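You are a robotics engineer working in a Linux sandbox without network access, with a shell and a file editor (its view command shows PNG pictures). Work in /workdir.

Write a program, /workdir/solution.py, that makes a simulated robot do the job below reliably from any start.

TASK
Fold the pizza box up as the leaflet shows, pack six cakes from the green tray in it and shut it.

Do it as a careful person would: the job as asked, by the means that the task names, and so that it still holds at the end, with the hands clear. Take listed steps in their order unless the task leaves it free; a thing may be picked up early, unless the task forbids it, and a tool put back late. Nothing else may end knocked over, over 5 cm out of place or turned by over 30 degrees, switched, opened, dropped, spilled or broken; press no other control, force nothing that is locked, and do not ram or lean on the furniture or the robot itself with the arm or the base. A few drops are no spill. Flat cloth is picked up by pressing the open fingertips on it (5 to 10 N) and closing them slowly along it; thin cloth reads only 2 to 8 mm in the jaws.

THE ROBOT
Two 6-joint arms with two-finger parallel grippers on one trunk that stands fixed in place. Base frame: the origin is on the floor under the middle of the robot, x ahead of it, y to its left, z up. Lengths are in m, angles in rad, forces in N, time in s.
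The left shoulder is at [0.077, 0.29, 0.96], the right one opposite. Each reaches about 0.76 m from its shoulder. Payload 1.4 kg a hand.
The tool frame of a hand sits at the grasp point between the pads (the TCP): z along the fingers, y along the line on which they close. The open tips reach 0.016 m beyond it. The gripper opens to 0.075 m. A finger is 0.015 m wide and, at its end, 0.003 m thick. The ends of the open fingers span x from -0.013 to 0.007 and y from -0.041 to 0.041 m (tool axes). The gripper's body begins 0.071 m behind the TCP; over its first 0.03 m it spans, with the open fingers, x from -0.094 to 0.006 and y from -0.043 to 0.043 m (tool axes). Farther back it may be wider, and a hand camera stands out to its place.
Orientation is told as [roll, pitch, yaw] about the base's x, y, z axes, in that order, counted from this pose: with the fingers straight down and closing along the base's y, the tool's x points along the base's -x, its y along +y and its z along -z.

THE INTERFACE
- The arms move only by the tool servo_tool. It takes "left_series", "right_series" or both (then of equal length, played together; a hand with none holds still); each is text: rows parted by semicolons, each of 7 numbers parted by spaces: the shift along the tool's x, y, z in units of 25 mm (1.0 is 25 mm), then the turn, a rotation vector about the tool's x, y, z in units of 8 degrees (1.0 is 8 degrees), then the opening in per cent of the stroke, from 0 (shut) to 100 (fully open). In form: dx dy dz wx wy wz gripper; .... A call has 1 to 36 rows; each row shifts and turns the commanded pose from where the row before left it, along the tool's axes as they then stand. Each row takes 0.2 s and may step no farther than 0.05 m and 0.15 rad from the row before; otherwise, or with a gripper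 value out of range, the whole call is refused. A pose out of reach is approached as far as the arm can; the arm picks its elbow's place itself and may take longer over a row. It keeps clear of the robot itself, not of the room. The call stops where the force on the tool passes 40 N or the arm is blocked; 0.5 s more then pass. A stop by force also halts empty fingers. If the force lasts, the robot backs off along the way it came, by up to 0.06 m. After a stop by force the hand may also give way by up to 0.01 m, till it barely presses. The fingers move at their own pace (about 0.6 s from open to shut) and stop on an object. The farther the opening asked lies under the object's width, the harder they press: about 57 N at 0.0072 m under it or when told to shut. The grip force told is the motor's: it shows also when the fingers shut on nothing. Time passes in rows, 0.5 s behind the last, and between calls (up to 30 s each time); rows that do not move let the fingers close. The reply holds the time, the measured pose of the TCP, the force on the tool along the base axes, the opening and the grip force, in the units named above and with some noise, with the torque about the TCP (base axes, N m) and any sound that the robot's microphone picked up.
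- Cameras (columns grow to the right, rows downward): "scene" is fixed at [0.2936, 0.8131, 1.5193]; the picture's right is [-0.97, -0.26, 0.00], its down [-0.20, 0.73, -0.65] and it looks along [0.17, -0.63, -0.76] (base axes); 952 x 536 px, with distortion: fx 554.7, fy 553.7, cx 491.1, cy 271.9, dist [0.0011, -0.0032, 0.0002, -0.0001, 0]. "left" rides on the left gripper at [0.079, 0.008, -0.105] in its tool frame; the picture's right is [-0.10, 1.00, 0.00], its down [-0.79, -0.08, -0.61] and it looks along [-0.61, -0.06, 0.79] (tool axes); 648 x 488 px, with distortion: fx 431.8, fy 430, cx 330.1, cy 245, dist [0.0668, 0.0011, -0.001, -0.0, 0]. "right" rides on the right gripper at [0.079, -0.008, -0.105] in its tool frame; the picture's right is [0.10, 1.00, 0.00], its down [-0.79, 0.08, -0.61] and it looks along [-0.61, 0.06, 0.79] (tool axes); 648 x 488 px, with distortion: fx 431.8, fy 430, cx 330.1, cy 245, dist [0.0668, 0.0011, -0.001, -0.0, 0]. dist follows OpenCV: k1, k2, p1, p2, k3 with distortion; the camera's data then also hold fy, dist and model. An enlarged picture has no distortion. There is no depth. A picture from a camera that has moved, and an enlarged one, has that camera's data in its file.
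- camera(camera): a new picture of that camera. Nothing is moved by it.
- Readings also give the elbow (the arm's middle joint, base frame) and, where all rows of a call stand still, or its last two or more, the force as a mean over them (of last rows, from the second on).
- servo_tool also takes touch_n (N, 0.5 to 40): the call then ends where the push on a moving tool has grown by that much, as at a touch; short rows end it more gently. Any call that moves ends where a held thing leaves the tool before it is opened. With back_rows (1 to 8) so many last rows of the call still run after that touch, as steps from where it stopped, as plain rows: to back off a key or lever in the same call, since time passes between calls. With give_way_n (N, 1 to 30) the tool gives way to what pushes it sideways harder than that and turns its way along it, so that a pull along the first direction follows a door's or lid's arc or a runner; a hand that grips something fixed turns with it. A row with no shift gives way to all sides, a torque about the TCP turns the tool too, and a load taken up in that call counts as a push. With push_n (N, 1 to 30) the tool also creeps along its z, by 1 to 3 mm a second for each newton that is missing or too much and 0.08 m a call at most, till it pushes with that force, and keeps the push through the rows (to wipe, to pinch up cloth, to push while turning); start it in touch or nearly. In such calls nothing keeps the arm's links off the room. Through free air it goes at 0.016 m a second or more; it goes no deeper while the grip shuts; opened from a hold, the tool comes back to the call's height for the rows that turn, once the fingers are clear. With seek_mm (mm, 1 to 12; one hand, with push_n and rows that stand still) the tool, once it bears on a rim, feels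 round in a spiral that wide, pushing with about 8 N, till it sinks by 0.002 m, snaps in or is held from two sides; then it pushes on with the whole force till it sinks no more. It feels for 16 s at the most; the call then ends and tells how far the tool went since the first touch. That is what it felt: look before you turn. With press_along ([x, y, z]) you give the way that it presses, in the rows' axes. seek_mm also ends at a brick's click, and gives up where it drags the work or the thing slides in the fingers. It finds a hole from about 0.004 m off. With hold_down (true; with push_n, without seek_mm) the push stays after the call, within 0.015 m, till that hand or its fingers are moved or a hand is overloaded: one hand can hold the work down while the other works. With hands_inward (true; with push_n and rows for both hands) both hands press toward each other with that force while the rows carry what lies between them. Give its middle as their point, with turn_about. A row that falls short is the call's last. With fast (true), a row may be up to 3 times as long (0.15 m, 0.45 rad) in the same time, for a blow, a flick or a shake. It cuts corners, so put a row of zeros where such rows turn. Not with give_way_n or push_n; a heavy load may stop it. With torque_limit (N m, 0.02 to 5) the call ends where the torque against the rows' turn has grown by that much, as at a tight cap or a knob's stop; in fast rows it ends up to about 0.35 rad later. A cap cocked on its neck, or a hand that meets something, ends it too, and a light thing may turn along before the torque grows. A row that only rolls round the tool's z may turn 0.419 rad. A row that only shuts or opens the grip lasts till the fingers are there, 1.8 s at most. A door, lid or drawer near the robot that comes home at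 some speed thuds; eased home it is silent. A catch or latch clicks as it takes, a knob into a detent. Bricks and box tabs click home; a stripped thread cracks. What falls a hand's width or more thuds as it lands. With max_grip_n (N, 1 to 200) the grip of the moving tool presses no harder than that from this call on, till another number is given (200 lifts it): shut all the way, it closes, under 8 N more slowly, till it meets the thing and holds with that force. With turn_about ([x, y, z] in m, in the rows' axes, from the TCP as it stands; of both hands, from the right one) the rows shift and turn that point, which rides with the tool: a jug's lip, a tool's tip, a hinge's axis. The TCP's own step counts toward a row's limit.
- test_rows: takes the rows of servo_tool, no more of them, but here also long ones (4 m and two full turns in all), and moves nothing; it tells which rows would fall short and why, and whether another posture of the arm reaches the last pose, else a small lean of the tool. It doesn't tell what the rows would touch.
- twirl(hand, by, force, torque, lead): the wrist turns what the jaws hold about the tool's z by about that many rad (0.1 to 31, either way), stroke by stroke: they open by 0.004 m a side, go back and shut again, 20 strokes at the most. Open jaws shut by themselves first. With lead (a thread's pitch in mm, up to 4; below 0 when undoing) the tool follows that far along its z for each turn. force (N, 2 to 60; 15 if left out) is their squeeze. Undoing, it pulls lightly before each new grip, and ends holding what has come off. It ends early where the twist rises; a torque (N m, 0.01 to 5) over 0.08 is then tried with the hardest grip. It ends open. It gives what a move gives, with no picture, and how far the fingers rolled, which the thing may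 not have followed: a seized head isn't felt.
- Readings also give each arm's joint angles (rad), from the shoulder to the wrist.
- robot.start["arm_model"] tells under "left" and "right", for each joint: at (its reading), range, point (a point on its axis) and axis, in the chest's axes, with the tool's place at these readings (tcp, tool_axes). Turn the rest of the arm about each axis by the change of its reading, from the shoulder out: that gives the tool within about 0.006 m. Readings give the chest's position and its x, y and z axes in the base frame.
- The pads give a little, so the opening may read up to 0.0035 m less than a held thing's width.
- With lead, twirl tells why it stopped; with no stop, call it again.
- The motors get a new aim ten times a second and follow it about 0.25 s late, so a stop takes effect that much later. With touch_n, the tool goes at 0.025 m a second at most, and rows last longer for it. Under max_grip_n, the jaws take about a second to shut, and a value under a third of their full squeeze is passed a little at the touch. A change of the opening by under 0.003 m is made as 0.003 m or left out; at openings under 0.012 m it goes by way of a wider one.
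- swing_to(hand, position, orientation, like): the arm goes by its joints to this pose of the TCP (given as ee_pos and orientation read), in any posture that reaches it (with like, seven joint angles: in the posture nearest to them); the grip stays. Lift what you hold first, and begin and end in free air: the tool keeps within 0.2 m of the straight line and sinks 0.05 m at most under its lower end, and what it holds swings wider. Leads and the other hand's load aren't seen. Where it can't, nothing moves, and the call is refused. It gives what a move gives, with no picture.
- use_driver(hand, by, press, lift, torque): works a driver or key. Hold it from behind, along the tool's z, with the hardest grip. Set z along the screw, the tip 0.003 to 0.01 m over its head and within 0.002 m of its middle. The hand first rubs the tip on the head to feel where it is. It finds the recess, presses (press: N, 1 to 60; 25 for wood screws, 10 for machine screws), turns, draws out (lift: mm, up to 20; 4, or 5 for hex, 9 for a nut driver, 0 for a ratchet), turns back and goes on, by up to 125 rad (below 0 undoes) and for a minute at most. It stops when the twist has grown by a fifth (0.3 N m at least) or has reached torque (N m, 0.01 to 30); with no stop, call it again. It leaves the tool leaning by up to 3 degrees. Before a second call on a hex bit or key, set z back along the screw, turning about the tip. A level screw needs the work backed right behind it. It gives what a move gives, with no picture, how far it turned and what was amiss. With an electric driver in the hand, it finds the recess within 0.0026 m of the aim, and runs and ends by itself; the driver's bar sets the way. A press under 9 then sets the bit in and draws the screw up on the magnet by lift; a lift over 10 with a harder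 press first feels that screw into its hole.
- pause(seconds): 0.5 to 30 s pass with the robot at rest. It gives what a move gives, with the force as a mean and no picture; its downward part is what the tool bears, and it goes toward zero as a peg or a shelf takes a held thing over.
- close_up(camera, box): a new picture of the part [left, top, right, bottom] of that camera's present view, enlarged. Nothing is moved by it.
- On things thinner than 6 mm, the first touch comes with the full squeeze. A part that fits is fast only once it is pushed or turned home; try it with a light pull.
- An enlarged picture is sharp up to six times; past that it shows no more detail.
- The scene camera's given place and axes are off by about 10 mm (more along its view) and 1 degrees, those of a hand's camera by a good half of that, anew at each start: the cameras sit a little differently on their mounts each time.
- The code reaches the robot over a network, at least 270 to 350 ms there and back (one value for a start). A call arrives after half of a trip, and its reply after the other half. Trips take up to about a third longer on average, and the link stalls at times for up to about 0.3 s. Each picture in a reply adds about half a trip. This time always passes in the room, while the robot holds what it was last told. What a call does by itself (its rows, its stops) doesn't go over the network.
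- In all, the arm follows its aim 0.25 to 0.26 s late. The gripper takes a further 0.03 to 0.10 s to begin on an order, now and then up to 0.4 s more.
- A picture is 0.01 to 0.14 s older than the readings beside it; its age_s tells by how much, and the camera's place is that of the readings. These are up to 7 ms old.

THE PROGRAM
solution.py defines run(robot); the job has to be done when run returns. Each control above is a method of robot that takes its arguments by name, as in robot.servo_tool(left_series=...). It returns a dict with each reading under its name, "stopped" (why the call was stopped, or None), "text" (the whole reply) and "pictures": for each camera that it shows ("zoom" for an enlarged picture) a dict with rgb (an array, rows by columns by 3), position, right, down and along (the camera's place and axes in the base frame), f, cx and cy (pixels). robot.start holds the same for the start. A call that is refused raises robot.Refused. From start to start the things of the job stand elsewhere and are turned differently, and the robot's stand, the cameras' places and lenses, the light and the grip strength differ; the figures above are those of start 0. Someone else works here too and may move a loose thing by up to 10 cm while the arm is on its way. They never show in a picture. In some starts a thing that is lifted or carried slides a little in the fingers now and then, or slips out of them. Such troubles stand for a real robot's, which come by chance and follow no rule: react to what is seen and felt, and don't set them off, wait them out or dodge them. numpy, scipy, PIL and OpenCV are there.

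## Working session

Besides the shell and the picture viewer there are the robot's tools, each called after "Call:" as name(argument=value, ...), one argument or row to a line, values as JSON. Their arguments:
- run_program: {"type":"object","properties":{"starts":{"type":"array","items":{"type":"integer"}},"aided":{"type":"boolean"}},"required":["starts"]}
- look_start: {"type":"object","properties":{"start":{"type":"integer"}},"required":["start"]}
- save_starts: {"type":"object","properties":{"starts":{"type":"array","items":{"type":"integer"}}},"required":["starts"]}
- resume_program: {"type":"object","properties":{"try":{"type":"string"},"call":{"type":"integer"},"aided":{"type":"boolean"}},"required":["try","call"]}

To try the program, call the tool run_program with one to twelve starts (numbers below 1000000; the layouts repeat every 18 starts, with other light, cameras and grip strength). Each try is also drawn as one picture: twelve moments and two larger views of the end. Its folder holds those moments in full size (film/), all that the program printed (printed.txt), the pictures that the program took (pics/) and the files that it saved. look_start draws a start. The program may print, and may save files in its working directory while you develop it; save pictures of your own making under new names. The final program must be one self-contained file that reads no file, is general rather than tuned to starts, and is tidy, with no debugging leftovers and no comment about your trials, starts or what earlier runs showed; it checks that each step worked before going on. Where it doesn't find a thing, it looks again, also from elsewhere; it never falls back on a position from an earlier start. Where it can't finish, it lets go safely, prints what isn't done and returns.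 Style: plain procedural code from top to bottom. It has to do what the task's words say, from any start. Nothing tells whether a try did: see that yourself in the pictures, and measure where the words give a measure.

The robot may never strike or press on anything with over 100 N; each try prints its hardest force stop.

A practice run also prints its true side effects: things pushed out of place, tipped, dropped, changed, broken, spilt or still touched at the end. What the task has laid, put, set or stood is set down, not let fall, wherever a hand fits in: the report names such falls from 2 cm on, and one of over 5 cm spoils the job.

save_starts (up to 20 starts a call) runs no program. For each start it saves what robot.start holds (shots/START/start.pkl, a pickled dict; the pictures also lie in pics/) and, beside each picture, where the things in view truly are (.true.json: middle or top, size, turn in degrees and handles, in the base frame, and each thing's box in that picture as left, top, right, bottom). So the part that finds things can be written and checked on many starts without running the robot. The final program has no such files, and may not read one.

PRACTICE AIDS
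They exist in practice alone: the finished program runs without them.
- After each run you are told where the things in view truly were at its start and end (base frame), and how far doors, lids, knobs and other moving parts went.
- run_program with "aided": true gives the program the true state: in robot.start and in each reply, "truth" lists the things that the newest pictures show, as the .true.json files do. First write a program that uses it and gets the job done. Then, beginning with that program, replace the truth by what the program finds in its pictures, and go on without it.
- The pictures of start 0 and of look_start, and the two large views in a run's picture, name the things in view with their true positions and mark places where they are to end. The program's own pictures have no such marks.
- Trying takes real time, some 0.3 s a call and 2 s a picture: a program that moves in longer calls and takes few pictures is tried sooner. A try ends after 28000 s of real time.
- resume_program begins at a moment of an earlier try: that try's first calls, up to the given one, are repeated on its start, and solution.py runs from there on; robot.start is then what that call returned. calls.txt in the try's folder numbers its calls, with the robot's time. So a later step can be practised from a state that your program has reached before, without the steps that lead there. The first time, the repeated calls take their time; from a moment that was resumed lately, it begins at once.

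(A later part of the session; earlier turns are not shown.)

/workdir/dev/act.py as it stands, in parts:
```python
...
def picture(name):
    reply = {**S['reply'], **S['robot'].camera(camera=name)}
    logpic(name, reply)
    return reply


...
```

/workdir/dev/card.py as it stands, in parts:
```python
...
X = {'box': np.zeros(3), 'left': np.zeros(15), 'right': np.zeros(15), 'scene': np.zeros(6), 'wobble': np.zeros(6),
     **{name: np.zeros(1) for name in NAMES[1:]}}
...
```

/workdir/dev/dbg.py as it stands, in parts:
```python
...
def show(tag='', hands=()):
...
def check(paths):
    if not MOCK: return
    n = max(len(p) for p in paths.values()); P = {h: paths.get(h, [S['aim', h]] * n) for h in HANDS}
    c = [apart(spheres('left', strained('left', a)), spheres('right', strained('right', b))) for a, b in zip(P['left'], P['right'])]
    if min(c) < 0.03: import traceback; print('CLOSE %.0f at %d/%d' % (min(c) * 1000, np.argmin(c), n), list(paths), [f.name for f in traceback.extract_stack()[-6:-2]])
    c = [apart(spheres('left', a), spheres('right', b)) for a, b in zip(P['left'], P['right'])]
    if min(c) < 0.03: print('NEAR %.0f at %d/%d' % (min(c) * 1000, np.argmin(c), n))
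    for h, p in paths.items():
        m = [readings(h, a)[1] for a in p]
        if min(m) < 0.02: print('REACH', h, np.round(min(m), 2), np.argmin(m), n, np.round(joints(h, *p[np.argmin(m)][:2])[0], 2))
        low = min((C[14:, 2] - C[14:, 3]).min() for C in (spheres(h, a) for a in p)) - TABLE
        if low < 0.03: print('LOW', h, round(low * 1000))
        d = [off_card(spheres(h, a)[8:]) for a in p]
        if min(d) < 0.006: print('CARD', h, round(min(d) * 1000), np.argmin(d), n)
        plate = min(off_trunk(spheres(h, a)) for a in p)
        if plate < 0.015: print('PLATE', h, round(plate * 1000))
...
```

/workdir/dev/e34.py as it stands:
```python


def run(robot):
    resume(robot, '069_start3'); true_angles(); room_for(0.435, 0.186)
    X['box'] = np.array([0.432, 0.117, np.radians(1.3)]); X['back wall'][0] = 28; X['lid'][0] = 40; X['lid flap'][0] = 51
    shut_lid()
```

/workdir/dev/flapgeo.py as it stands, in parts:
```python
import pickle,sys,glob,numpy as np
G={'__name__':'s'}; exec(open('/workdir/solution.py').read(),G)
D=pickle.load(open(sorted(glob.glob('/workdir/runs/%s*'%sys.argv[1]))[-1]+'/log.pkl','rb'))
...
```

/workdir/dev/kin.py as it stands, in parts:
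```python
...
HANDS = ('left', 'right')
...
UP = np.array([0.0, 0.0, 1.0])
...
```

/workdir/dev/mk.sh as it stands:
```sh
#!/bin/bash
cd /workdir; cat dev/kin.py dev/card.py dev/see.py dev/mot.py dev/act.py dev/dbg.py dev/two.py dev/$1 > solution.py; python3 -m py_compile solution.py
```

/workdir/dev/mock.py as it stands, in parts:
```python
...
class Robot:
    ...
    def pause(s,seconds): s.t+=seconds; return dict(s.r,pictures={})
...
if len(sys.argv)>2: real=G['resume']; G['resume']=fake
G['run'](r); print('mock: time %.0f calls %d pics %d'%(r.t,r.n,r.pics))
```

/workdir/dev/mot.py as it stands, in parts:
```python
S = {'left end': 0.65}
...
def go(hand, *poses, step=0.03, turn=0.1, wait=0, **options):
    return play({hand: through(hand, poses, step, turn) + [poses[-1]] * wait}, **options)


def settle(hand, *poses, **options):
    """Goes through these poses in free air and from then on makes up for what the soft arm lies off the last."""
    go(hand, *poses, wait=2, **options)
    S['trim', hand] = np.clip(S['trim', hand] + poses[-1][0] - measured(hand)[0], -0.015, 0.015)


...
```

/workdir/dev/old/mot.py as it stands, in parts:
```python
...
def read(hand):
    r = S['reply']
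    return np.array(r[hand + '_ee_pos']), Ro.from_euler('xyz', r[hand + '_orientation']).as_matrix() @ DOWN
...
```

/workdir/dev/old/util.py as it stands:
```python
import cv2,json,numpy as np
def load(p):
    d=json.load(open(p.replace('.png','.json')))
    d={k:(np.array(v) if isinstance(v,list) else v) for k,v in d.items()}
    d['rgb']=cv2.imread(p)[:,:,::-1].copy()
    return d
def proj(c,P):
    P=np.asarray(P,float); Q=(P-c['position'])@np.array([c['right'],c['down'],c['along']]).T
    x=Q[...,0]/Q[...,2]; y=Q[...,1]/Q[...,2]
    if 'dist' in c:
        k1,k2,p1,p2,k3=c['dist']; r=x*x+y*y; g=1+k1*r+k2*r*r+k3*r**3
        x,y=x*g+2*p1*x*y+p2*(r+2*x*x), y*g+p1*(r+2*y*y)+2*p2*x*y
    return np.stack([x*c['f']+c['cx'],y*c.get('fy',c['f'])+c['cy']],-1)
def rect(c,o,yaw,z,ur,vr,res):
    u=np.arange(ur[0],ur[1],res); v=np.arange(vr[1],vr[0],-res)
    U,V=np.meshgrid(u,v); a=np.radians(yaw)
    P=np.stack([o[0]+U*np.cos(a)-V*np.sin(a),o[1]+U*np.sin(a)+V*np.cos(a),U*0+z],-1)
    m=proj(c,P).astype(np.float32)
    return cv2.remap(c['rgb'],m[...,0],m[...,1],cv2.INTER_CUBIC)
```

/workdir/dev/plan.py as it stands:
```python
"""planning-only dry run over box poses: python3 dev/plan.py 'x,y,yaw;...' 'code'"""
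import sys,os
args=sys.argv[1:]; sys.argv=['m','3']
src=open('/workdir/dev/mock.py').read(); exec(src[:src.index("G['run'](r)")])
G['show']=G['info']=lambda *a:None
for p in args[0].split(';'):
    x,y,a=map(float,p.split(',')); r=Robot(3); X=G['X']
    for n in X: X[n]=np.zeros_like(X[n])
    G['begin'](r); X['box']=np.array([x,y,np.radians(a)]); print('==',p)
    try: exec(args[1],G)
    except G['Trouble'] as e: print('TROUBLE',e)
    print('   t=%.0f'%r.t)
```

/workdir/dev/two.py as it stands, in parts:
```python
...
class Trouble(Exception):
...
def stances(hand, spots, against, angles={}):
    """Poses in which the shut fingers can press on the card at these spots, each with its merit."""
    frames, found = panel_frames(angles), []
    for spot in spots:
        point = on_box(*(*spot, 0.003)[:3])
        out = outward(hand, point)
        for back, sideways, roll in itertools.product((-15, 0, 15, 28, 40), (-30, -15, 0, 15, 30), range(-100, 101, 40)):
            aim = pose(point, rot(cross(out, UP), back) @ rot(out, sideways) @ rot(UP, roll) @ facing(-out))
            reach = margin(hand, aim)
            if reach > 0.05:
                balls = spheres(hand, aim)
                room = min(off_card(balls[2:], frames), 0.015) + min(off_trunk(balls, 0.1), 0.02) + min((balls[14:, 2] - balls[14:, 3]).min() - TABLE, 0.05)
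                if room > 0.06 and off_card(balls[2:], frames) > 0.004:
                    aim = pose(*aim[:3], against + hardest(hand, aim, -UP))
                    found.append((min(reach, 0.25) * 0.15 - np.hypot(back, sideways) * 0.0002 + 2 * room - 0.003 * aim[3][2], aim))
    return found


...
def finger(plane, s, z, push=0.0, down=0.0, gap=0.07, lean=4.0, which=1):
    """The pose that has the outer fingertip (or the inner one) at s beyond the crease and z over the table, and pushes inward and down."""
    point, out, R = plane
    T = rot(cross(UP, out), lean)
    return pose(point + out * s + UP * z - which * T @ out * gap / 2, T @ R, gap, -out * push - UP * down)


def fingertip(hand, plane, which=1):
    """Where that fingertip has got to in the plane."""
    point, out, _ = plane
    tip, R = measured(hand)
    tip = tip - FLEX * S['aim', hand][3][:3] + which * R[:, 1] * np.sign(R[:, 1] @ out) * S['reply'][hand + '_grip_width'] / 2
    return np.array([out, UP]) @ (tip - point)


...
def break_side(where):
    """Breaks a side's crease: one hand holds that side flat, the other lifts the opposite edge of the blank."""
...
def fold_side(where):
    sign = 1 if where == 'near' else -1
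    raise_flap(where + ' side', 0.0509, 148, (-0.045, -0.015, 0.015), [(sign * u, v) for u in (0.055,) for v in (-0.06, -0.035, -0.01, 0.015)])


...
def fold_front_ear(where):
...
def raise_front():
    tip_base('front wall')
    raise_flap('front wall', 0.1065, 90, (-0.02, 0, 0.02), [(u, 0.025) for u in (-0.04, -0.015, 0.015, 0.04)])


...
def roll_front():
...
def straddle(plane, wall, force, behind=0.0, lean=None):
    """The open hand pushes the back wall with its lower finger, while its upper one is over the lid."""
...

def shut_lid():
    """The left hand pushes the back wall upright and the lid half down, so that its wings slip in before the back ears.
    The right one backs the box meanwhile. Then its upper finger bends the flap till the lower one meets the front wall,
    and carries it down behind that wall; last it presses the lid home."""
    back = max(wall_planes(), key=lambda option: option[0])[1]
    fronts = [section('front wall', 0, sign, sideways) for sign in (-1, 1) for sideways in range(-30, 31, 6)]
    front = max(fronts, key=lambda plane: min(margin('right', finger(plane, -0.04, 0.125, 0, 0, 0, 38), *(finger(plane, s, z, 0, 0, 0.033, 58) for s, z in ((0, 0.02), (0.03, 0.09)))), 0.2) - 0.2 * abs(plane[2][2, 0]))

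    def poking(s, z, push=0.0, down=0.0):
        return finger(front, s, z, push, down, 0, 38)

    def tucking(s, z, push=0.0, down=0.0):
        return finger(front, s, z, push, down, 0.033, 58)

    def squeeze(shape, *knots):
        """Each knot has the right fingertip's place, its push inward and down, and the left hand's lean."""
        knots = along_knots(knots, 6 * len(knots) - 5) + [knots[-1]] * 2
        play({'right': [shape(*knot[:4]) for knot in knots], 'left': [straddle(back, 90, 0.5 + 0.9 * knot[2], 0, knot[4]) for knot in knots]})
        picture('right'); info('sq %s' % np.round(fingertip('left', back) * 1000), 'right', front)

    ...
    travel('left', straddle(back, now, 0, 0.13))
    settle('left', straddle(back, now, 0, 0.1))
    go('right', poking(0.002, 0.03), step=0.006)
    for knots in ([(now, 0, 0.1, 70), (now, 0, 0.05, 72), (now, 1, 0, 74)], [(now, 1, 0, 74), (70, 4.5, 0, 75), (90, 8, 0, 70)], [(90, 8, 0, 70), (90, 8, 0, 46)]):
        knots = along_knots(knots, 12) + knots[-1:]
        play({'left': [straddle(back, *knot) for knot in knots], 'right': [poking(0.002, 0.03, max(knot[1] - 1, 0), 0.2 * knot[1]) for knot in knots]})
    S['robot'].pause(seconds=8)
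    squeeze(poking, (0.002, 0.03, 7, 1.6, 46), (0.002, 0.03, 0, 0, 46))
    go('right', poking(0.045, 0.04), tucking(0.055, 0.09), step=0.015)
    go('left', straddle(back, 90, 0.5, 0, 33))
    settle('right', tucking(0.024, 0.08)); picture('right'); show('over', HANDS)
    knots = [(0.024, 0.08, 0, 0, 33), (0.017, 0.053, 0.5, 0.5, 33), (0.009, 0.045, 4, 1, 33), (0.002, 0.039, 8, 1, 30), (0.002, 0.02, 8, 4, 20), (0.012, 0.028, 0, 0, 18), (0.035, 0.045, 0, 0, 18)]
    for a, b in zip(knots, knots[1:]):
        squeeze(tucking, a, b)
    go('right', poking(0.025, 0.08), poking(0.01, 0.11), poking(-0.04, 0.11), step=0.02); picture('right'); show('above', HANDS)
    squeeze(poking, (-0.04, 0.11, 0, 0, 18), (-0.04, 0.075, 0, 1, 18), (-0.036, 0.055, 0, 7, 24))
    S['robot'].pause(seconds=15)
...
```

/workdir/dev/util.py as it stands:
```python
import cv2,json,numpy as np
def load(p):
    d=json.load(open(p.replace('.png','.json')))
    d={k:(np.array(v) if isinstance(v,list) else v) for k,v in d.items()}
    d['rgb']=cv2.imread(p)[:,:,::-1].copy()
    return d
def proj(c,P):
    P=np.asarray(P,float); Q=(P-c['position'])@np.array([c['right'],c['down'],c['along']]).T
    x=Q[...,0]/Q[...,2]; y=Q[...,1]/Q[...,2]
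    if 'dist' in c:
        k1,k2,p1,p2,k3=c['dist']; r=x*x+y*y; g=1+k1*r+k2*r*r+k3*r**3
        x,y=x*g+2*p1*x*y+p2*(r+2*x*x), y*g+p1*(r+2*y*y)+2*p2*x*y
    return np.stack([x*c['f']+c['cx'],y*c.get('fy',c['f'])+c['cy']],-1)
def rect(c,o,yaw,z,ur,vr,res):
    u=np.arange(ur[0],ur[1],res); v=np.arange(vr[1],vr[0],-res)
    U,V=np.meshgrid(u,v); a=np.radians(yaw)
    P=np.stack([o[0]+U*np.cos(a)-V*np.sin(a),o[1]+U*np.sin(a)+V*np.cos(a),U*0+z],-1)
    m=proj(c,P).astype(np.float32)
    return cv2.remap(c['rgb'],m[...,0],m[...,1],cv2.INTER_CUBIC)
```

```bash
cd /workdir && python3 - <<'E'
s=open('dev/two.py').read()
i=s.index('def shut_lid():')
t=s[i:]
t=t.replace("finger(plane, s, z, 0, 0, 0.033, 58) for s, z in ((0, 0.02), (0.03, 0.09))","finger(plane, s, z, 0, 0, 0.036, 61) for s, z in ((0, 0.02), (0.025, 0.1))")
t=t.replace("push, down, 0.033, 58)","push, down, 0.036, 61)")
a=t.index("    go('right', poking(0.045, 0.04)"); 
t=t[:a]+'''    go('right', poking(0.045, 0.04), tucking(0.06, 0.1), step=0.015)
    go('left', straddle(back, 90, 0.5, 0, 42))
    settle('right', tucking(0.021, 0.097)); picture('right'); show('over', HANDS)
    knots = [(0.021, 0.097, 0, 0, 42), (0.021, 0.052, 0.5, 1, 42), (0.011, 0.044, 3.5, 2, 38), (0.002, 0.039, 7, 2, 32), (0.002, 0.019, 7, 4, 25), (0.012, 0.025, 0, 0, 25), (0.035, 0.04, 0, 0, 25)]
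    for a, b in zip(knots, knots[1:]):
        squeeze(tucking, a, b)
    go('right', poking(0.025, 0.08), poking(0.01, 0.11), poking(-0.04, 0.105), step=0.02)
    go('left', straddle(back, 90, 0, 0.01, 50), straddle(back, 90, 0, 0.09, 55))
    settle('right', poking(-0.04, 0.09)); picture('right'); show('above', HANDS)
    for _ in range(3):
        go('right', poking(-0.04, 0.053, 0, 2), step=0.006, wait=1); picture('right'); show('home', HANDS)
        if (high := fingertip('right', front)[1] - 0.053) < 0.003:
            break
        S['trim', 'right'] = S['trim', 'right'] - UP * min(high, 0.008)
    S['robot'].pause(seconds=10)
    go('right', poking(-0.04, 0.06), poking(-0.02, 0.11), poking(0.08, 0.16), step=0.015); picture('right'); show('off')
'''
open('dev/two.py','w').write(s[:i]+t)
E
sh dev/mk.sh e34.py && python3 dev/mock.py 3 530 | grep -v '^[-\[]\|^CARD\|^cakes' | uniq
cat > /tmp/first.txt <<'E'
S['left end']=0.75
break_side('near'); break_side('far'); fold_side('near'); fold_side('far'); fold_front_ear('near'); fold_front_ear('far'); raise_front(); roll_front()
E
time python3 dev/plan.py '0.415,0.305,0;0.415,0.305,-15;0.40,0.27,0' "$(cat /tmp/first.txt)" | grep -v '^CARD' | uniq
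```

```text
resumed 1294.5 1294.5
mock: time 1382 calls 23 pics 11
== 0.415,0.305,0
plan left [-0.045, 1.0, 0.0, -1.0] m0.17 | hold [-119  -60] lean31 m0.30 apart107 card14 F-10
plan right [-0.045, -1.0, -36.0, -1.0] m0.00 | hold [119 -10] lean40 m0.88 apart53 card13 F-18
REACH right 0.0 22 23 [ 1.08  1.26  0.24  1.05  0.23 -0.45]
REACH right 0.02 0 10 [ 1.08  1.19  0.42  0.95  0.23 -0.44]
plan right [-0.045, -1.0, -36.0] m0.05 | hold [ 55 -10] lean30 m0.56 apart42 card15 F-18
plan left [-0.015, 1.0, -6.0] m0.16 | hold [-55 -60] lean28 m0.11 apart56 card5 F-11Traceback (most recent call last):
  File "/workdir/dev/plan.py", line 10, in <module>
    try: exec(args[1],G)
         ~~~~^^^^^^^^^^^
  File "<string>", line 2, in <module>
  File "solution.py", line 1109, in fold_front_ear
    _, how, stance = get_ready(works, [(-u * 0.07, -0.17), (-u * 0.03, -0.17)])
                     ~~~~~~~~~^^^^^^^^^^^^^^^^^^^^^^^^^^^^^^^^^^^^^^^^^^^^^^^^^
  File "solution.py", line 847, in get_ready
    hand, how, stance, first = team_up(works, spots, against, angles)
                               ~~~~~~~^^^^^^^^^^^^^^^^^^^^^^^^^^^^^^^
  File "solution.py", line 836, in team_up
    plan_info(hand, how, aim, poses)
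    ~~~~~~~~~^^^^^^^^^^^^^^^^^^^^^^^
  File "solution.py", line 729, in plan_info
    hw = [x if isinstance(x, str) else round(float(x), 3) for x in how if not isinstance(x, (dict, np.ndarray))]
                                             ~~~~~^^^
TypeError: float() argument must be a string or a real number, not 'tuple'

real	0m9.087s
user	0m9.251s
sys	0m0.040s
```

```bash
cd /workdir && sed -i 's/not isinstance(x, (dict, np.ndarray))/not isinstance(x, (dict, tuple, np.ndarray))/' dev/dbg.py && sh dev/mk.sh e34.py && cp solution.py /tmp/sol_plan.py && sed -i 's#/workdir/solution.py#%s#; ' /dev/null; (python3 dev/plan.py '0.415,0.305,0;0.415,0.305,-15;0.40,0.27,0;0.40,0.27,-15' "$(cat /tmp/first.txt)" | grep -v '^CARD' | uniq > /tmp/plan1.txt 2>&1 &) ; sleep 2
```

```text
sed: couldn't edit /dev/null: not a regular file
```

Call:
resume_program(
  try="069_start3",
  call=530,
  aided=true,
)

```text
start 3: the program ran to its end; ended at 1383 s after 36 calls; force stops 0; side effects: none; picture: runs/072_start3/film.png
truly, at the start (base frame, m): pizza box middle [0.435, 0.186, 0.741], turned 6.0 degrees; cake middle [0.452, -0.251, 0.758], turned -1.0 degrees; pizza box inside top [0.435, 0.188, 0.743], turned 6.0 degrees; cake middle [0.454, -0.173, 0.758], turned -1.0 degrees; cake middle [0.376, -0.093, 0.758], turned -1.0 degrees; cake middle [0.374, -0.171, 0.758], turned -1.0 degrees; cake middle [0.372, -0.249, 0.758], turned -1.0 degrees; cake middle [0.456, -0.095, 0.758], turned -1.0 degrees; green tray middle [0.414, -0.172, 0.747], turned -1.0 degrees; pizza box left front ear middle [0.32, 0.066, 0.741], turned to -0.0 degrees (shut 90.0, open 0.0); pizza box left side middle [0.308, 0.173, 0.741], turned to 0.0 degrees (shut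 90.0, open 0.0); pizza box front wall middle [0.446, 0.08, 0.741], turned to -0.0 degrees (shut 90.0, open 0.0); pizza box wall top middle [0.449, 0.051, 0.741], turned to -0.0 degrees (shut 90.0, open 0.0); pizza box left back ear middle [0.297, 0.279, 0.741], turned to 0.0 degrees (shut 90.0, open 0.0); pizza box inner wall middle [0.452, 0.023, 0.741], turned to -0.0 degrees (shut 90.0, open 0.0); pizza box back wall middle [0.424, 0.293, 0.741], turned to -0.0 degrees (shut 90.0, open 0.0)
truly, at the end (base frame, m): pizza box middle [0.439, 0.117, 0.741], turned 2.0 degrees; pizza box back wall middle [0.436, 0.199, 0.767], turned to 87.7 degrees (shut 90.0, open 0.0); pizza box wall top middle [0.442, 0.038, 0.793], turned to 83.8 degrees (shut 90.0, open 0.0); pizza box front wall middle [0.442, 0.035, 0.767], turned to 89.5 degrees (shut 90.0, open 0.0); pizza box inner wall middle [0.441, 0.042, 0.768], turned to 95.3 degrees (shut 90.0, open 0.0); pizza box lid middle [0.439, 0.124, 0.789], turned to 94.8 degrees (shut 90.0, open 0.0); pizza box left lid wing middle [0.342, 0.118, 0.769], turned to 91.8 degrees (shut 90.0, open 0.0); green tray middle [0.414, -0.172, 0.747], turned -1.0 degrees; pizza box right lid wing middle [0.536, 0.125, 0.769], turned to 88.8 degrees (shut 90.0, open 0.0); pizza box left side middle [0.338, 0.113, 0.767], turned to 90.8 degrees (shut 90.0, open 0.0); pizza box right side middle [0.54, 0.12, 0.767], turned to 89.7 degrees (shut 90.0, open 0.0); pizza box leaflet middle [0.732, 0.211, 0.873], turned -91.0 degrees
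truly, parts that move: pizza box left front ear turns from 90 (shut) to 0 (open) degrees: -0 at the start, -0 to -0 on the way, -0 at the end; pizza box left side turns from 90 (shut) to 0 (open) degrees: 0 at the start, 0 to 90.9 on the way, 90.8 at the end; pizza box front wall turns from 90 (shut) to 0 (open) degrees: -0 at the start, -0 to 90.5 on the way, 89.5 at the end; pizza box wall top turns from 90 (shut) to 0 (open) degrees: -0 at the start, -0 to 84.1 on the way, 83.8 at the end; pizza box left back ear turns from 90 (shut) to 0 (open) degrees: 0 at the start, 0 to 92 on the way, 90.6 at the end; pizza box inner wall turns from 90 (shut) to 0 (open) degrees: -0 at the start, -0 to 95.3 on the way, 95.3 at the end; pizza box back wall turns from 90 (shut) to 0 (open) degrees: -0 at the start, -0 to 90.6 on the way, 87.7 at the end; pizza box lid flap turns from 90 (shut) to 0 (open) degrees: 50.8 at the start, 50.8 to 118.5 on the way, 85 at the end
resumed 1294.5 1295.0
sq [ 6. 39.] [ 0 31] F[1 0] t=1332 box 440,127,4/0 WT=84 FW=90 IW=95 BW=89 L=63 NBE=92 LF=51 FBE=93
over t=1338 box 440,120,3/0 BW=84 L=68 FBE=89 FW=89 | [-16  57  64] d[-2  1 -3] r[ 1  0 -1] F[1 0 0] g75 | [  0 -93 115] d[0 1 2] r[0 0 0] F[-3 -1  0] g36
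sq [ 3. 44.] [23 44] F[1 2] t=1341 LF=70 L=75 FS=89
sq [ 3. 43.] [12 39] F[4 2] t=1344 LF=87 L=78
sq [ 1. 43.] [ 7 26] F[8 1] t=1348 box 439,119,2/0 LF=114
sq [ 3. 46.] [ 6 15] F[10  6] t=1351 box 438,121,3/0 LF=118 L=81
sq [ 1. 47.] [15 19] F[0 0] t=1354 box 439,117,2/0 LF=97 L=84
sq [ 1. 47.] [38 33] F[-1 -1] t=1357 LF=92
above t=1365 BW=87 | [ -3 152  94] d[1 0 0] r[ 2 -1 -1] F[-2 -2  1] g75 | [ -1 -42  89] d[-1 -1 -1] r[0 0 0] F[ 0 -1  0] g0
home t=1368 LF=85 L=95 | [ -3 152  94] d[1 1 1] r[ 2 -1 -1] F[-1 -1  0] g75 | [ -2 -44  47] d[-2 -3 -6] r[-1  1  0] F[ 0 -1  3] g0
off t=1383
```

```bash
cd /workdir; cat /tmp/plan1.txt
```

```text
== 0.415,0.305,0
plan left [-0.045, 1.0, 0.0, -1.0] m0.17 | hold [-119  -60] lean31 m0.30 apart107 card14 F-10
plan right [-0.045, -1.0, -36.0, -1.0] m0.00 | hold [119 -10] lean40 m0.88 apart53 card13 F-18
REACH right 0.0 22 23 [ 1.08  1.26  0.24  1.05  0.23 -0.45]
REACH right 0.02 0 10 [ 1.08  1.19  0.42  0.95  0.23 -0.44]
plan right [-0.045, -1.0, -36.0] m0.05 | hold [ 55 -10] lean30 m0.56 apart42 card15 F-18
plan left [-0.015, 1.0, -6.0] m0.16 | hold [-55 -60] lean28 m0.11 apart56 card5 F-11
plan left ['near front ear', 0.0, 140.0, 0.0] m0.57 | hold [  30 -170] lean31 m0.23 apart70 card18 F-13
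plan left ['far front ear', -12.0, 140.0, 0.0] m0.06 | hold [ -70 -170] lean15 m0.47 apart76 card19 F-17
plan left ['near', 0.025, -1.0, -15.0] m0.41 | hold [  0 -99] lean40 m0.52 apart60 card13 F-10
plan right [-0.02, -1.0, 36.0] m-0.00 | hold [-40  25] lean30 m0.85 apart53 card15 F-18
REACH right -0.0 52 54 [ 1.15  0.85  1.38  0.57 -0.54 -2.06]
REACH right -0.0 0 3 [ 1.15  0.92  1.41  0.48 -0.54 -2.06]
REACH right -0.0 0 6 [ 1.15  1.03  1.41  0.36 -0.54 -2.06]
LOW right 27
REACH right -0.0 24 29 [ 1.22  1.43  0.24  1.16 -0.56 -1.99]
LOW right 29
REACH right 0.0 0 7 [ 1.22  1.43  0.24  1.16 -0.56 -1.99]
REACH right 0.01 0 3 [ 1.16  0.94  1.34  0.53 -0.54 -2.05]
plan right [-0.03, -1.0, 42.0] m-0.11 | hold [ 0 20] lean15 m0.42 apart47 card18 F-18
REACH right -0.01 4 5 [ 1.16  0.66  1.74  0.26 -0.6  -2.07]
REACH right -0.01 0 4 [ 1.16  0.66  1.74  0.26 -0.6  -2.07]
REACH right 0.01 0 5 [ 1.18  0.82  1.68  0.16 -0.6  -2.05]
REACH right -0.22 3 4 [ 1.28  1.51  0.24  1.24 -0.73 -1.97]
REACH right -0.1 0 4 [ 1.27  1.49  0.24  1.2  -0.71 -1.97]
REACH right -0.12 3 4 [ 1.27  1.51  0.24  1.24 -0.73 -1.98]
REACH right -0.15 0 4 [ 1.27  1.51  0.24  1.26 -0.73 -1.98]
REACH right -0.11 0 4 [ 1.27  1.54  0.24  1.21 -0.73 -1.98]
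REACH right 0.0 1 4 [ 1.26  1.57  0.24  1.06 -0.69 -1.97]
REACH right -0.0 0 4 [ 1.26  1.59  0.24  1.05 -0.69 -1.97]
REACH right 0.0 0 4 [ 1.26  1.6   0.24  1.03 -0.69 -1.98]
REACH right 0.01 0 6 [ 1.26  1.53  0.4   0.94 -0.69 -1.98]
LOW right 29
plan right [] m0.01 | hold [ 70 -77] lean0 m0.42 apart49 card21 F-18
REACH right 0.01 0 10 [ 1.26  1.53  0.4   0.94 -0.69 -1.98]
LOW right 29
REACH right 0.01 0 4 [ 1.26  1.53  0.4   0.94 -0.69 -1.98]
LOW right 29
REACH right 0.01 0 1 [ 1.26  1.53  0.4   0.94 -0.69 -1.98]
LOW right 29
REACH right 0.01 0 10 [ 1.26  1.53  0.4   0.94 -0.69 -1.98]
LOW right 29
REACH right 0.01 0 4 [ 1.26  1.53  0.4   0.94 -0.69 -1.98]
LOW right 29
REACH right 0.01 0 5 [ 1.26  1.53  0.4   0.94 -0.69 -1.98]
LOW right 29
REACH right 0.01 0 4 [ 1.26  1.53  0.4   0.94 -0.69 -1.98]
LOW right 29
REACH right 0.01 0 5 [ 1.26  1.53  0.4   0.94 -0.69 -1.98]
LOW right 29
REACH right 0.01 0 4 [ 1.26  1.53  0.4   0.94 -0.69 -1.98]
LOW right 29
REACH right 0.01 0 5 [ 1.26  1.53  0.4   0.94 -0.69 -1.98]
LOW right 29
REACH right 0.01 0 4 [ 1.26  1.53  0.4   0.94 -0.69 -1.98]
LOW right 29
REACH right 0.01 0 5 [ 1.26  1.53  0.4   0.94 -0.69 -1.98]
LOW right 29
REACH right 0.01 0 5 [ 1.26  1.53  0.4   0.94 -0.69 -1.98]
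LOW right 29
REACH right 0.01 0 3 [ 1.26  1.53  0.4   0.94 -0.69 -1.98]
LOW right 29
   t=383
== 0.415,0.305,-15
plan left [-0.045, 1.0, 0.0, -1.0] m0.20 | hold [-119  -60] lean42 m0.36 apart62 card10 F-10
NEAR 19 at 10/16
plan left [-0.045, -1.0, 0.0, -1.0] m0.51 | hold [119 -60] lean42 m0.17 apart79 card9 F-8
CLOSE 21 at 6/28 ['right'] ['travel', 'make_room', 'park', 'go']
NEAR 21 at 6/28
plan left [-0.015, -1.0, 6.0] m0.63 | hold [ 55 -60] lean40 m0.17 apart54 card13 F-9
plan left [0.015, -1.0, -6.0] m0.18 | hold [-55 -60] lean42 m0.31 apart60 card7 F-9
plan left ['near front ear', 12.0, 140.0, 0.0] m0.36 | hold [  30 -170] lean31 m0.47 apart92 card18 F-14
plan left ['far front ear', 0.0, 140.0, 0.0] m0.08 | hold [ -30 -170] lean28 m0.84 apart81 card17 F-13
plan left ['near', 0.055, -1.0, 0.0] m0.40 | hold [  0 -99] lean31 m0.25 apart66 card19 F-11
plan right [0.0, -1.0, 36.0] m-0.39 | hold [-40  25] lean30 m0.83 apart55 card15 F-18
LOW right 27
REACH right -0.39 25 29 [ 1.24  1.44  0.24  1.34 -0.62 -1.66]
LOW right 29
REACH right -0.37 0 7 [ 1.24  1.44  0.24  1.34 -0.62 -1.66]
plan right [0.0, -1.0, 42.0] m-0.62 | hold [ 0 40] lean30 m0.73 apart45 card15 F-18
REACH right 0.0 3 4 [ 1.25  1.46  0.24  1.22 -0.72 -1.64]
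REACH right -0.09 3 4 [ 1.25  1.47  0.24  1.21 -0.72 -1.64]
REACH right -0.37 3 4 [ 1.26  1.48  0.24  1.31 -0.73 -1.64]
REACH right -0.72 3 4 [ 1.26  1.51  0.24  1.46 -0.74 -1.64]
REACH right -0.6 0 4 [ 1.26  1.5   0.24  1.41 -0.73 -1.64]
REACH right -0.32 3 4 [ 1.26  1.48  0.24  1.34 -0.73 -1.64]
REACH right -0.62 3 4 [ 1.26  1.51  0.24  1.46 -0.74 -1.64]
REACH right -0.66 0 4 [ 1.26  1.52  0.24  1.48 -0.74 -1.64]
REACH right -0.61 0 4 [ 1.26  1.54  0.24  1.43 -0.74 -1.64]
REACH right -0.45 3 4 [ 1.26  1.58  0.24  1.28 -0.73 -1.64]
REACH right -0.45 1 4 [ 1.26  1.58  0.24  1.27 -0.73 -1.64]
REACH right -0.42 0 4 [ 1.26  1.59  0.24  1.26 -0.73 -1.64]
REACH right -0.38 0 6 [ 1.26  1.6   0.24  1.25 -0.73 -1.64]
LOW right 29
plan right [] m-0.38 | hold [ 70 -77] lean0 m0.42 apart54 card20 F-18
REACH right -0.38 0 10 [ 1.26  1.6   0.24  1.25 -0.73 -1.64]
LOW right 29
NEAR 22 at 23/24
REACH right -0.38 0 24 [ 1.26  1.6   0.24  1.25 -0.73 -1.64]
LOW right 29
NEAR 22 at 0/1
REACH right -0.38 0 1 [ 1.26  1.6   0.24  1.25 -0.73 -1.64]
LOW right 29
NEAR 22 at 0/10
REACH right -0.38 0 10 [ 1.26  1.6   0.24  1.25 -0.73 -1.64]
LOW right 29
NEAR 24 at 0/4
REACH right -0.38 0 4 [ 1.26  1.6   0.24  1.25 -0.73 -1.64]
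LOW right 29
NEAR 24 at 0/5
REACH right -0.38 0 5 [ 1.26  1.6   0.24  1.25 -0.73 -1.64]
LOW right 29
NEAR 24 at 0/4
REACH right -0.38 0 4 [ 1.26  1.6   0.24  1.25 -0.73 -1.64]
LOW right 29
NEAR 24 at 0/5
REACH right -0.38 0 5 [ 1.26  1.6   0.24  1.25 -0.73 -1.64]
LOW right 29
NEAR 24 at 0/4
REACH right -0.38 0 4 [ 1.26  1.6   0.24  1.25 -0.73 -1.64]
LOW right 29
NEAR 24 at 0/5
REACH right -0.38 0 5 [ 1.26  1.6   0.24  1.25 -0.73 -1.64]
LOW right 29
NEAR 24 at 0/4
REACH right -0.38 0 4 [ 1.26  1.6   0.24  1.25 -0.73 -1.64]
LOW right 29
NEAR 24 at 0/5
REACH right -0.38 0 5 [ 1.26  1.6   0.24  1.25 -0.73 -1.64]
LOW right 29
NEAR 24 at 0/5
REACH right -0.38 0 5 [ 1.26  1.6   0.24  1.25 -0.73 -1.64]
LOW right 29
NEAR 24 at 0/6
REACH right -0.38 0 6 [ 1.26  1.6   0.24  1.25 -0.73 -1.64]
LOW right 29
   t=401
== 0.40,0.27,0
plan left [-0.045, 1.0, 0.0, -1.0] m0.25 | hold [-119  -60] lean21 m0.30 apart85 card19 F-14
plan right [-0.045, -1.0, -36.0, -1.0] m0.26 | hold [119 -10] lean15 m0.51 apart54 card16 F-18
plan right [-0.045, -1.0, -36.0] m0.35 | hold [ 55 -35] lean30 m0.63 apart46 card15 F-18
plan left [-0.015, 1.0, -6.0] m0.28 | hold [-55 -60] lean28 m0.41 apart57 card6 F-12
plan left ['near front ear', 0.0, 140.0, 0.0] m0.52 | hold [  30 -170] lean31 m0.51 apart64 card18 F-14
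plan left ['far front ear', 0.0, 140.0, 0.0] m0.11 | hold [ -70 -170] lean15 m0.76 apart79 card19 F-18
plan left ['near', 0.055, -1.0, -15.0] m0.33 | hold [  0 -99] lean28 m0.30 apart49 card21 F-13
plan right [0.0, 1.0, 36.0] m0.00 | hold [-40  25] lean21 m0.77 apart51 card18 F-18
REACH right 0.0 25 29 [ 1.07  1.34  0.24  1.17 -0.51  0.99]
REACH right 0.0 0 7 [ 1.07  1.34  0.24  1.17 -0.51  0.99]
plan right [-0.03, -1.0, 36.0] m-0.01 | hold [ 0 40] lean15 m0.88 apart62 card19 F-18
REACH right -0.01 25 28 [ 1.13  0.46  1.85  0.39 -0.49 -2.07]
REACH right -0.01 0 4 [ 1.13  0.52  1.89  0.29 -0.49 -2.07]
REACH right 0.01 0 5 [ 1.15  0.69  1.86  0.16 -0.5  -2.05]
REACH right 0.0 2 4 [ 1.26  1.46  0.24  1.28 -0.61 -1.95]
REACH right 0.01 3 4 [ 1.26  1.42  0.34  1.26 -0.63 -1.96]
REACH right 0.0 0 4 [ 1.26  1.48  0.24  1.33 -0.64 -1.96]
plan right [] m0.09 | hold [ 70 -77] lean15 m0.53 apart60 card24 F-18
   t=373
== 0.40,0.27,-15
plan left [-0.015, 1.0, 0.0, -1.0] m0.24 | hold [-119  -60] lean31 m0.30 apart86 card14 F-11
plan left [-0.045, -1.0, 0.0, -1.0] m0.44 | hold [119 -60] lean40 m0.25 apart88 card13 F-9
plan left [-0.015, -1.0, 6.0] m0.53 | hold [ 55 -60] lean40 m0.46 apart54 card13 F-10
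plan left [-0.015, 1.0, 0.0] m0.25 | hold [-55 -60] lean28 m0.35 apart48 card7 F-12
plan left ['near front ear', 12.0, 140.0, 0.0] m0.40 | hold [  30 -170] lean21 m0.31 apart80 card18 F-18
CLOSE 24 at 0/27 ['right'] ['travel', 'make_room', 'park', 'go']
NEAR 24 at 0/27
PLATE left 12
PLATE left 15
PLATE left 8
PLATE left 10
PLATE left 7
plan left ['far front ear', 0.0, 140.0, 0.0] m0.12 | hold [ -70 -170] lean28 m1.10 apart83 card21 F-15
plan left ['near', 0.055, -1.0, 0.0] m0.38 | hold [  0 -99] lean21 m0.30 apart59 card19 F-14
plan left [0.02, 1.0, -6.0] m0.24 | hold [-15  25] lean48 m0.12 apart-9 card7 F-8
CLOSE -17 at 13/16 ['left', 'right'] ['raise_front', 'raise_flap', 'feel_table', 'go']
NEAR -53 at 12/16
CLOSE -3 at 0/6 ['left', 'right'] ['raise_front', 'raise_flap', 'feel_table', 'go']
NEAR 19 at 0/6
CLOSE -5 at 3/29 ['left', 'right'] ['<module>', 'raise_front', 'raise_flap', 'go']
NEAR -8 at 12/29
CLOSE 11 at 6/7 ['left', 'right'] ['<module>', 'raise_front', 'raise_flap', 'go']
NEAR -8 at 5/7
CLOSE -2 at 1/2 ['right'] ['raise_front', 'raise_flap', 'let_go', 'go']
NEAR -4 at 0/2
CLOSE -2 at 0/3 ['left', 'right'] ['raise_flap', 'let_go', 'lift', 'go']
NEAR -4 at 0/3
NEAR 22 at 0/15
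plan left [0.03, 1.0, 0.0] m0.30 | hold [-50  20] lean40 m0.09 apart-2 card7 F-9
CLOSE 8 at 18/20 ['left', 'right'] ['<module>', '<module>', 'roll_front', 'go']
NEAR -17 at 7/20
CLOSE 6 at 0/5 ['left', 'right'] ['<module>', '<module>', 'roll_front', 'go']
NEAR 2 at 4/5
CLOSE 16 at 0/4 ['left', 'right'] ['<module>', '<module>', 'roll_front', 'go']
NEAR -3 at 3/4
CLOSE 24 at 3/4 ['left', 'right'] ['<module>', '<module>', 'roll_front', 'go']
NEAR -3 at 0/4
CLOSE 25 at 0/4 ['left', 'right'] ['<module>', '<module>', 'roll_front', 'go']
NEAR -1 at 0/4
CLOSE 27 at 3/4 ['left', 'right'] ['<module>', '<module>', 'roll_front', 'go']
NEAR -13 at 3/4
CLOSE 18 at 3/4 ['left', 'right'] ['<module>', '<module>', 'roll_front', 'go']
NEAR -7 at 0/4
CLOSE 17 at 0/4 ['left', 'right'] ['<module>', '<module>', 'roll_front', 'go']
NEAR -4 at 0/4
CLOSE 25 at 3/4 ['left', 'right'] ['<module>', '<module>', 'roll_front', 'go']
NEAR -9 at 3/4
CLOSE 11 at 3/4 ['left', 'right'] ['<module>', '<module>', 'roll_front', 'go']
NEAR -11 at 0/4
CLOSE 5 at 3/4 ['left', 'right'] ['<module>', '<module>', 'roll_front', 'go']
NEAR -10 at 0/4
CLOSE -1 at 3/4 ['left', 'right'] ['<module>', '<module>', 'roll_front', 'go']
NEAR -8 at 3/4
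CLOSE -4 at 2/4 ['left', 'right'] ['<module>', '<module>', 'roll_front', 'go']
NEAR -9 at 2/4
CLOSE -3 at 0/4 ['left', 'right'] ['<module>', '<module>', 'roll_front', 'go']
NEAR -9 at 0/4
CLOSE -1 at 0/6 ['left', 'right'] ['<module>', 'roll_front', 'seat_tabs', 'go']
NEAR -7 at 0/6
plan left [] m0.80 | hold [-70 -77] lean48 m0.46 apart43 card11 F-13
CLOSE -10 at 5/7 ['left', 'right'] ['roll_front', 'seat_tabs', 'lift', 'go']
NEAR -11 at 5/7
CLOSE -8 at 6/10 ['left', 'right'] ['roll_front', 'seat_tabs', 'travel', 'go']
NEAR -9 at 4/10
CLOSE 9 at 0/1 ['left', 'right'] ['roll_front', 'seat_tabs', 'press', 'go']
NEAR 11 at 0/1
CLOSE 10 at 0/9 ['left', 'right'] ['roll_front', 'seat_tabs', 'press', 'go']
NEAR 12 at 0/9
NEAR 16 at 0/4
NEAR 16 at 0/5
NEAR 16 at 0/4
NEAR 16 at 0/5
NEAR 16 at 0/4
NEAR 16 at 0/5
NEAR 16 at 0/4
NEAR 16 at 0/5
CLOSE 20 at 3/4 ['left', 'right'] ['roll_front', 'seat_tabs', 'let_go', 'go']
NEAR 16 at 0/4
CLOSE 21 at 0/3 ['left', 'right'] ['seat_tabs', 'let_go', 'lift', 'go']
NEAR 16 at 0/3
   t=438
```

```bash
cd /workdir && cat dev/lay.py; cat > dev/scan.py <<'E'
"""python3 dev/scan.py 'xs' 'ys' 'yaws' 'setup' 'step1;step2' -> min reach / closeness / plate per step"""
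import sys,os,itertools,io,contextlib
from multiprocessing import Pool
args=sys.argv[1:]; sys.argv=['m','3']
src=open('/workdir/dev/mock.py').read(); exec(src[:src.index("G['run'](r)")])
G['show']=G['info']=G['plan_info']=lambda *a:None
W={}
def check(paths):
    g=G; n=max(len(p) for p in paths.values()); P={h:paths.get(h,[g['S']['aim',h]]*n) for h in g['HANDS']}
    for a,b in list(zip(P['left'],P['right']))[::-2]:
        W['c']=min(W['c'],g['apart'](g['claimed']('left',a),g['claimed']('right',b)),g['apart'](g['spheres']('left',a),g['spheres']('right',b))+.01)
    for h,p in paths.items():
        for a in p[::-2]:
            W['m']=min(W['m'],g['readings'](h,a)[1]); W['p']=min(W['p'],g['off_trunk'](g['spheres'](h,a)))
G['check']=check
def one(p):
    r=Robot(3); X=G['X']
    for n in X: X[n]=np.zeros_like(X[n])
    G['S'].clear(); G['S']['left end']=max(.63,p[1]+.45); G['begin'](r); X['box']=np.array([p[0],p[1],np.radians(p[2])]); s='%.3f %.3f %3.0f'%p
    with contextlib.redirect_stdout(io.StringIO()):
        W.update(m=9,c=9,p=9); G['park']('right'); G['park']('left'); exec(args[3],G)
        for step in args[4].split(';'):
            W.update(m=9,c=9,p=9)
            try: exec(step.strip(),G); s+=' |%3.0f %3.0f %3.0f%s'%(min(W['m'],.99)*100,min(W['c'],.099)*1e3,min(W['p'],.099)*1e3,'*' if W['m']<.02 or W['c']<.028 or W['p']<.008 else ' ')
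            except (G['Trouble'],ValueError) as e: s+=' | TROUBLE    '
    return s
with Pool(2) as P:
    for s in P.imap(one,list(itertools.product(*[eval('['+a+']') for a in args[:3]]))): print(s,flush=True)
E
time python3 dev/scan.py '.38,.415' '.27,.305' '5,15,25,35' "X['near side'][0]=X['far side'][0]=85;X['near front ear'][0]=X['far front ear'][0]=80" "tip_base('front wall');raise_flap('front wall', 0.1065, 90, (-0.02, 0, 0.02), [(u, 0.025) for u in (-0.04, -0.015, 0.015, 0.04)]);roll_front()"
```

```text
import sys; sys.path.insert(0,'dev')
from util import *
I=[]
for i in range(18):
    c=load(f'shots/{i}/pics/000_scene.png')
    im=rect(c,[0,0],0,0.741,(0.0,0.9),(-0.5,0.75),0.003)[:,:,::-1].copy()
    g=np.clip(110/np.median(im[im>0]),0.8,3); im=np.clip(im*g,0,255).astype(np.uint8)
    P=lambda x,y:(int(x/0.003),int((0.75-y)/0.003))
    for s in (1,-1):
        cv2.circle(im,P(0.06,0.3*s),3,(0,0,255),-1); cv2.circle(im,P(0.06,0.3*s),180,(0,0,255),1)
    cv2.putText(im,str(i),(5,25),0,.8,(0,255,255),2)
    I.append(im)
cv2.imwrite('/tmp/a.png',np.vstack([np.hstack(I[k:k+6]) for k in range(0,18,6)]))
0.380 0.270   5 | 15  76  99  | 11  52  36  |  0  34  20*
0.380 0.270  15 | 18  63  99  | 20  53  53  | 11  45  34 
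0.380 0.270  25 | 17  61  99  | 24  62  66  | 26  46  53 
0.380 0.270  35 | 17  96  99  | 17  65  65  | 16  53  80 
0.380 0.305   5 | 17  78  67  | -4  52  36* | -9  35  23*
0.380 0.305  15 | 17  87  99  |  0  53  53* | -5  21  34*
0.380 0.305  25 | 17  74  99  |  0  54  75* |  0  46  53*
0.380 0.305  35 | 18  88  99  |  0  66  70* | 10  45  69 
0.415 0.270   5 | 20  64  65  | -0  48  89* | -7  45  55*
0.415 0.270  15 | 15  71  99  |  8  55  88  |  2  30  69*
0.415 0.270  25 | 19  68  26  | 10  63  58  | 15  38  88 
0.415 0.270  35 | 12  90  99  |  7  67  99  | 23  42  99 
0.415 0.305   5 | 24  64  65  |-14  65  82* |-15  30  52*
0.415 0.305  15 | 16  99  99  | -6  57  88* |-14  46  69*
0.415 0.305  25 | 10  76  99  | -3  59  99* | -0  33  88*
0.415 0.305  35 | 10  88  99  | -5  56  99* | -0  44  99*
real	1m3.254s
user	2m5.029s
sys	0m0.132s
```

```bash
cd /workdir && python3 dev/lay.py; cat dev/util.py
```

```text
import cv2,json,numpy as np
def load(p):
    d=json.load(open(p.replace('.png','.json')))
    d={k:(np.array(v) if isinstance(v,list) else v) for k,v in d.items()}
    d['rgb']=cv2.imread(p)[:,:,::-1].copy()
    return d
def proj(c,P):
    P=np.asarray(P,float); Q=(P-c['position'])@np.array([c['right'],c['down'],c['along']]).T
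    x=Q[...,0]/Q[...,2]; y=Q[...,1]/Q[...,2]
    if 'dist' in c:
        k1,k2,p1,p2,k3=c['dist']; r=x*x+y*y; g=1+k1*r+k2*r*r+k3*r**3
        x,y=x*g+2*p1*x*y+p2*(r+2*x*x), y*g+p1*(r+2*y*y)+2*p2*x*y
    return np.stack([x*c['f']+c['cx'],y*c.get('fy',c['f'])+c['cy']],-1)
def rect(c,o,yaw,z,ur,vr,res):
    u=np.arange(ur[0],ur[1],res); v=np.arange(vr[1],vr[0],-res)
    U,V=np.meshgrid(u,v); a=np.radians(yaw)
    P=np.stack([o[0]+U*np.cos(a)-V*np.sin(a),o[1]+U*np.sin(a)+V*np.cos(a),U*0+z],-1)
    m=proj(c,P).astype(np.float32)
    return cv2.remap(c['rgb'],m[...,0],m[...,1],cv2.INTER_CUBIC)
```

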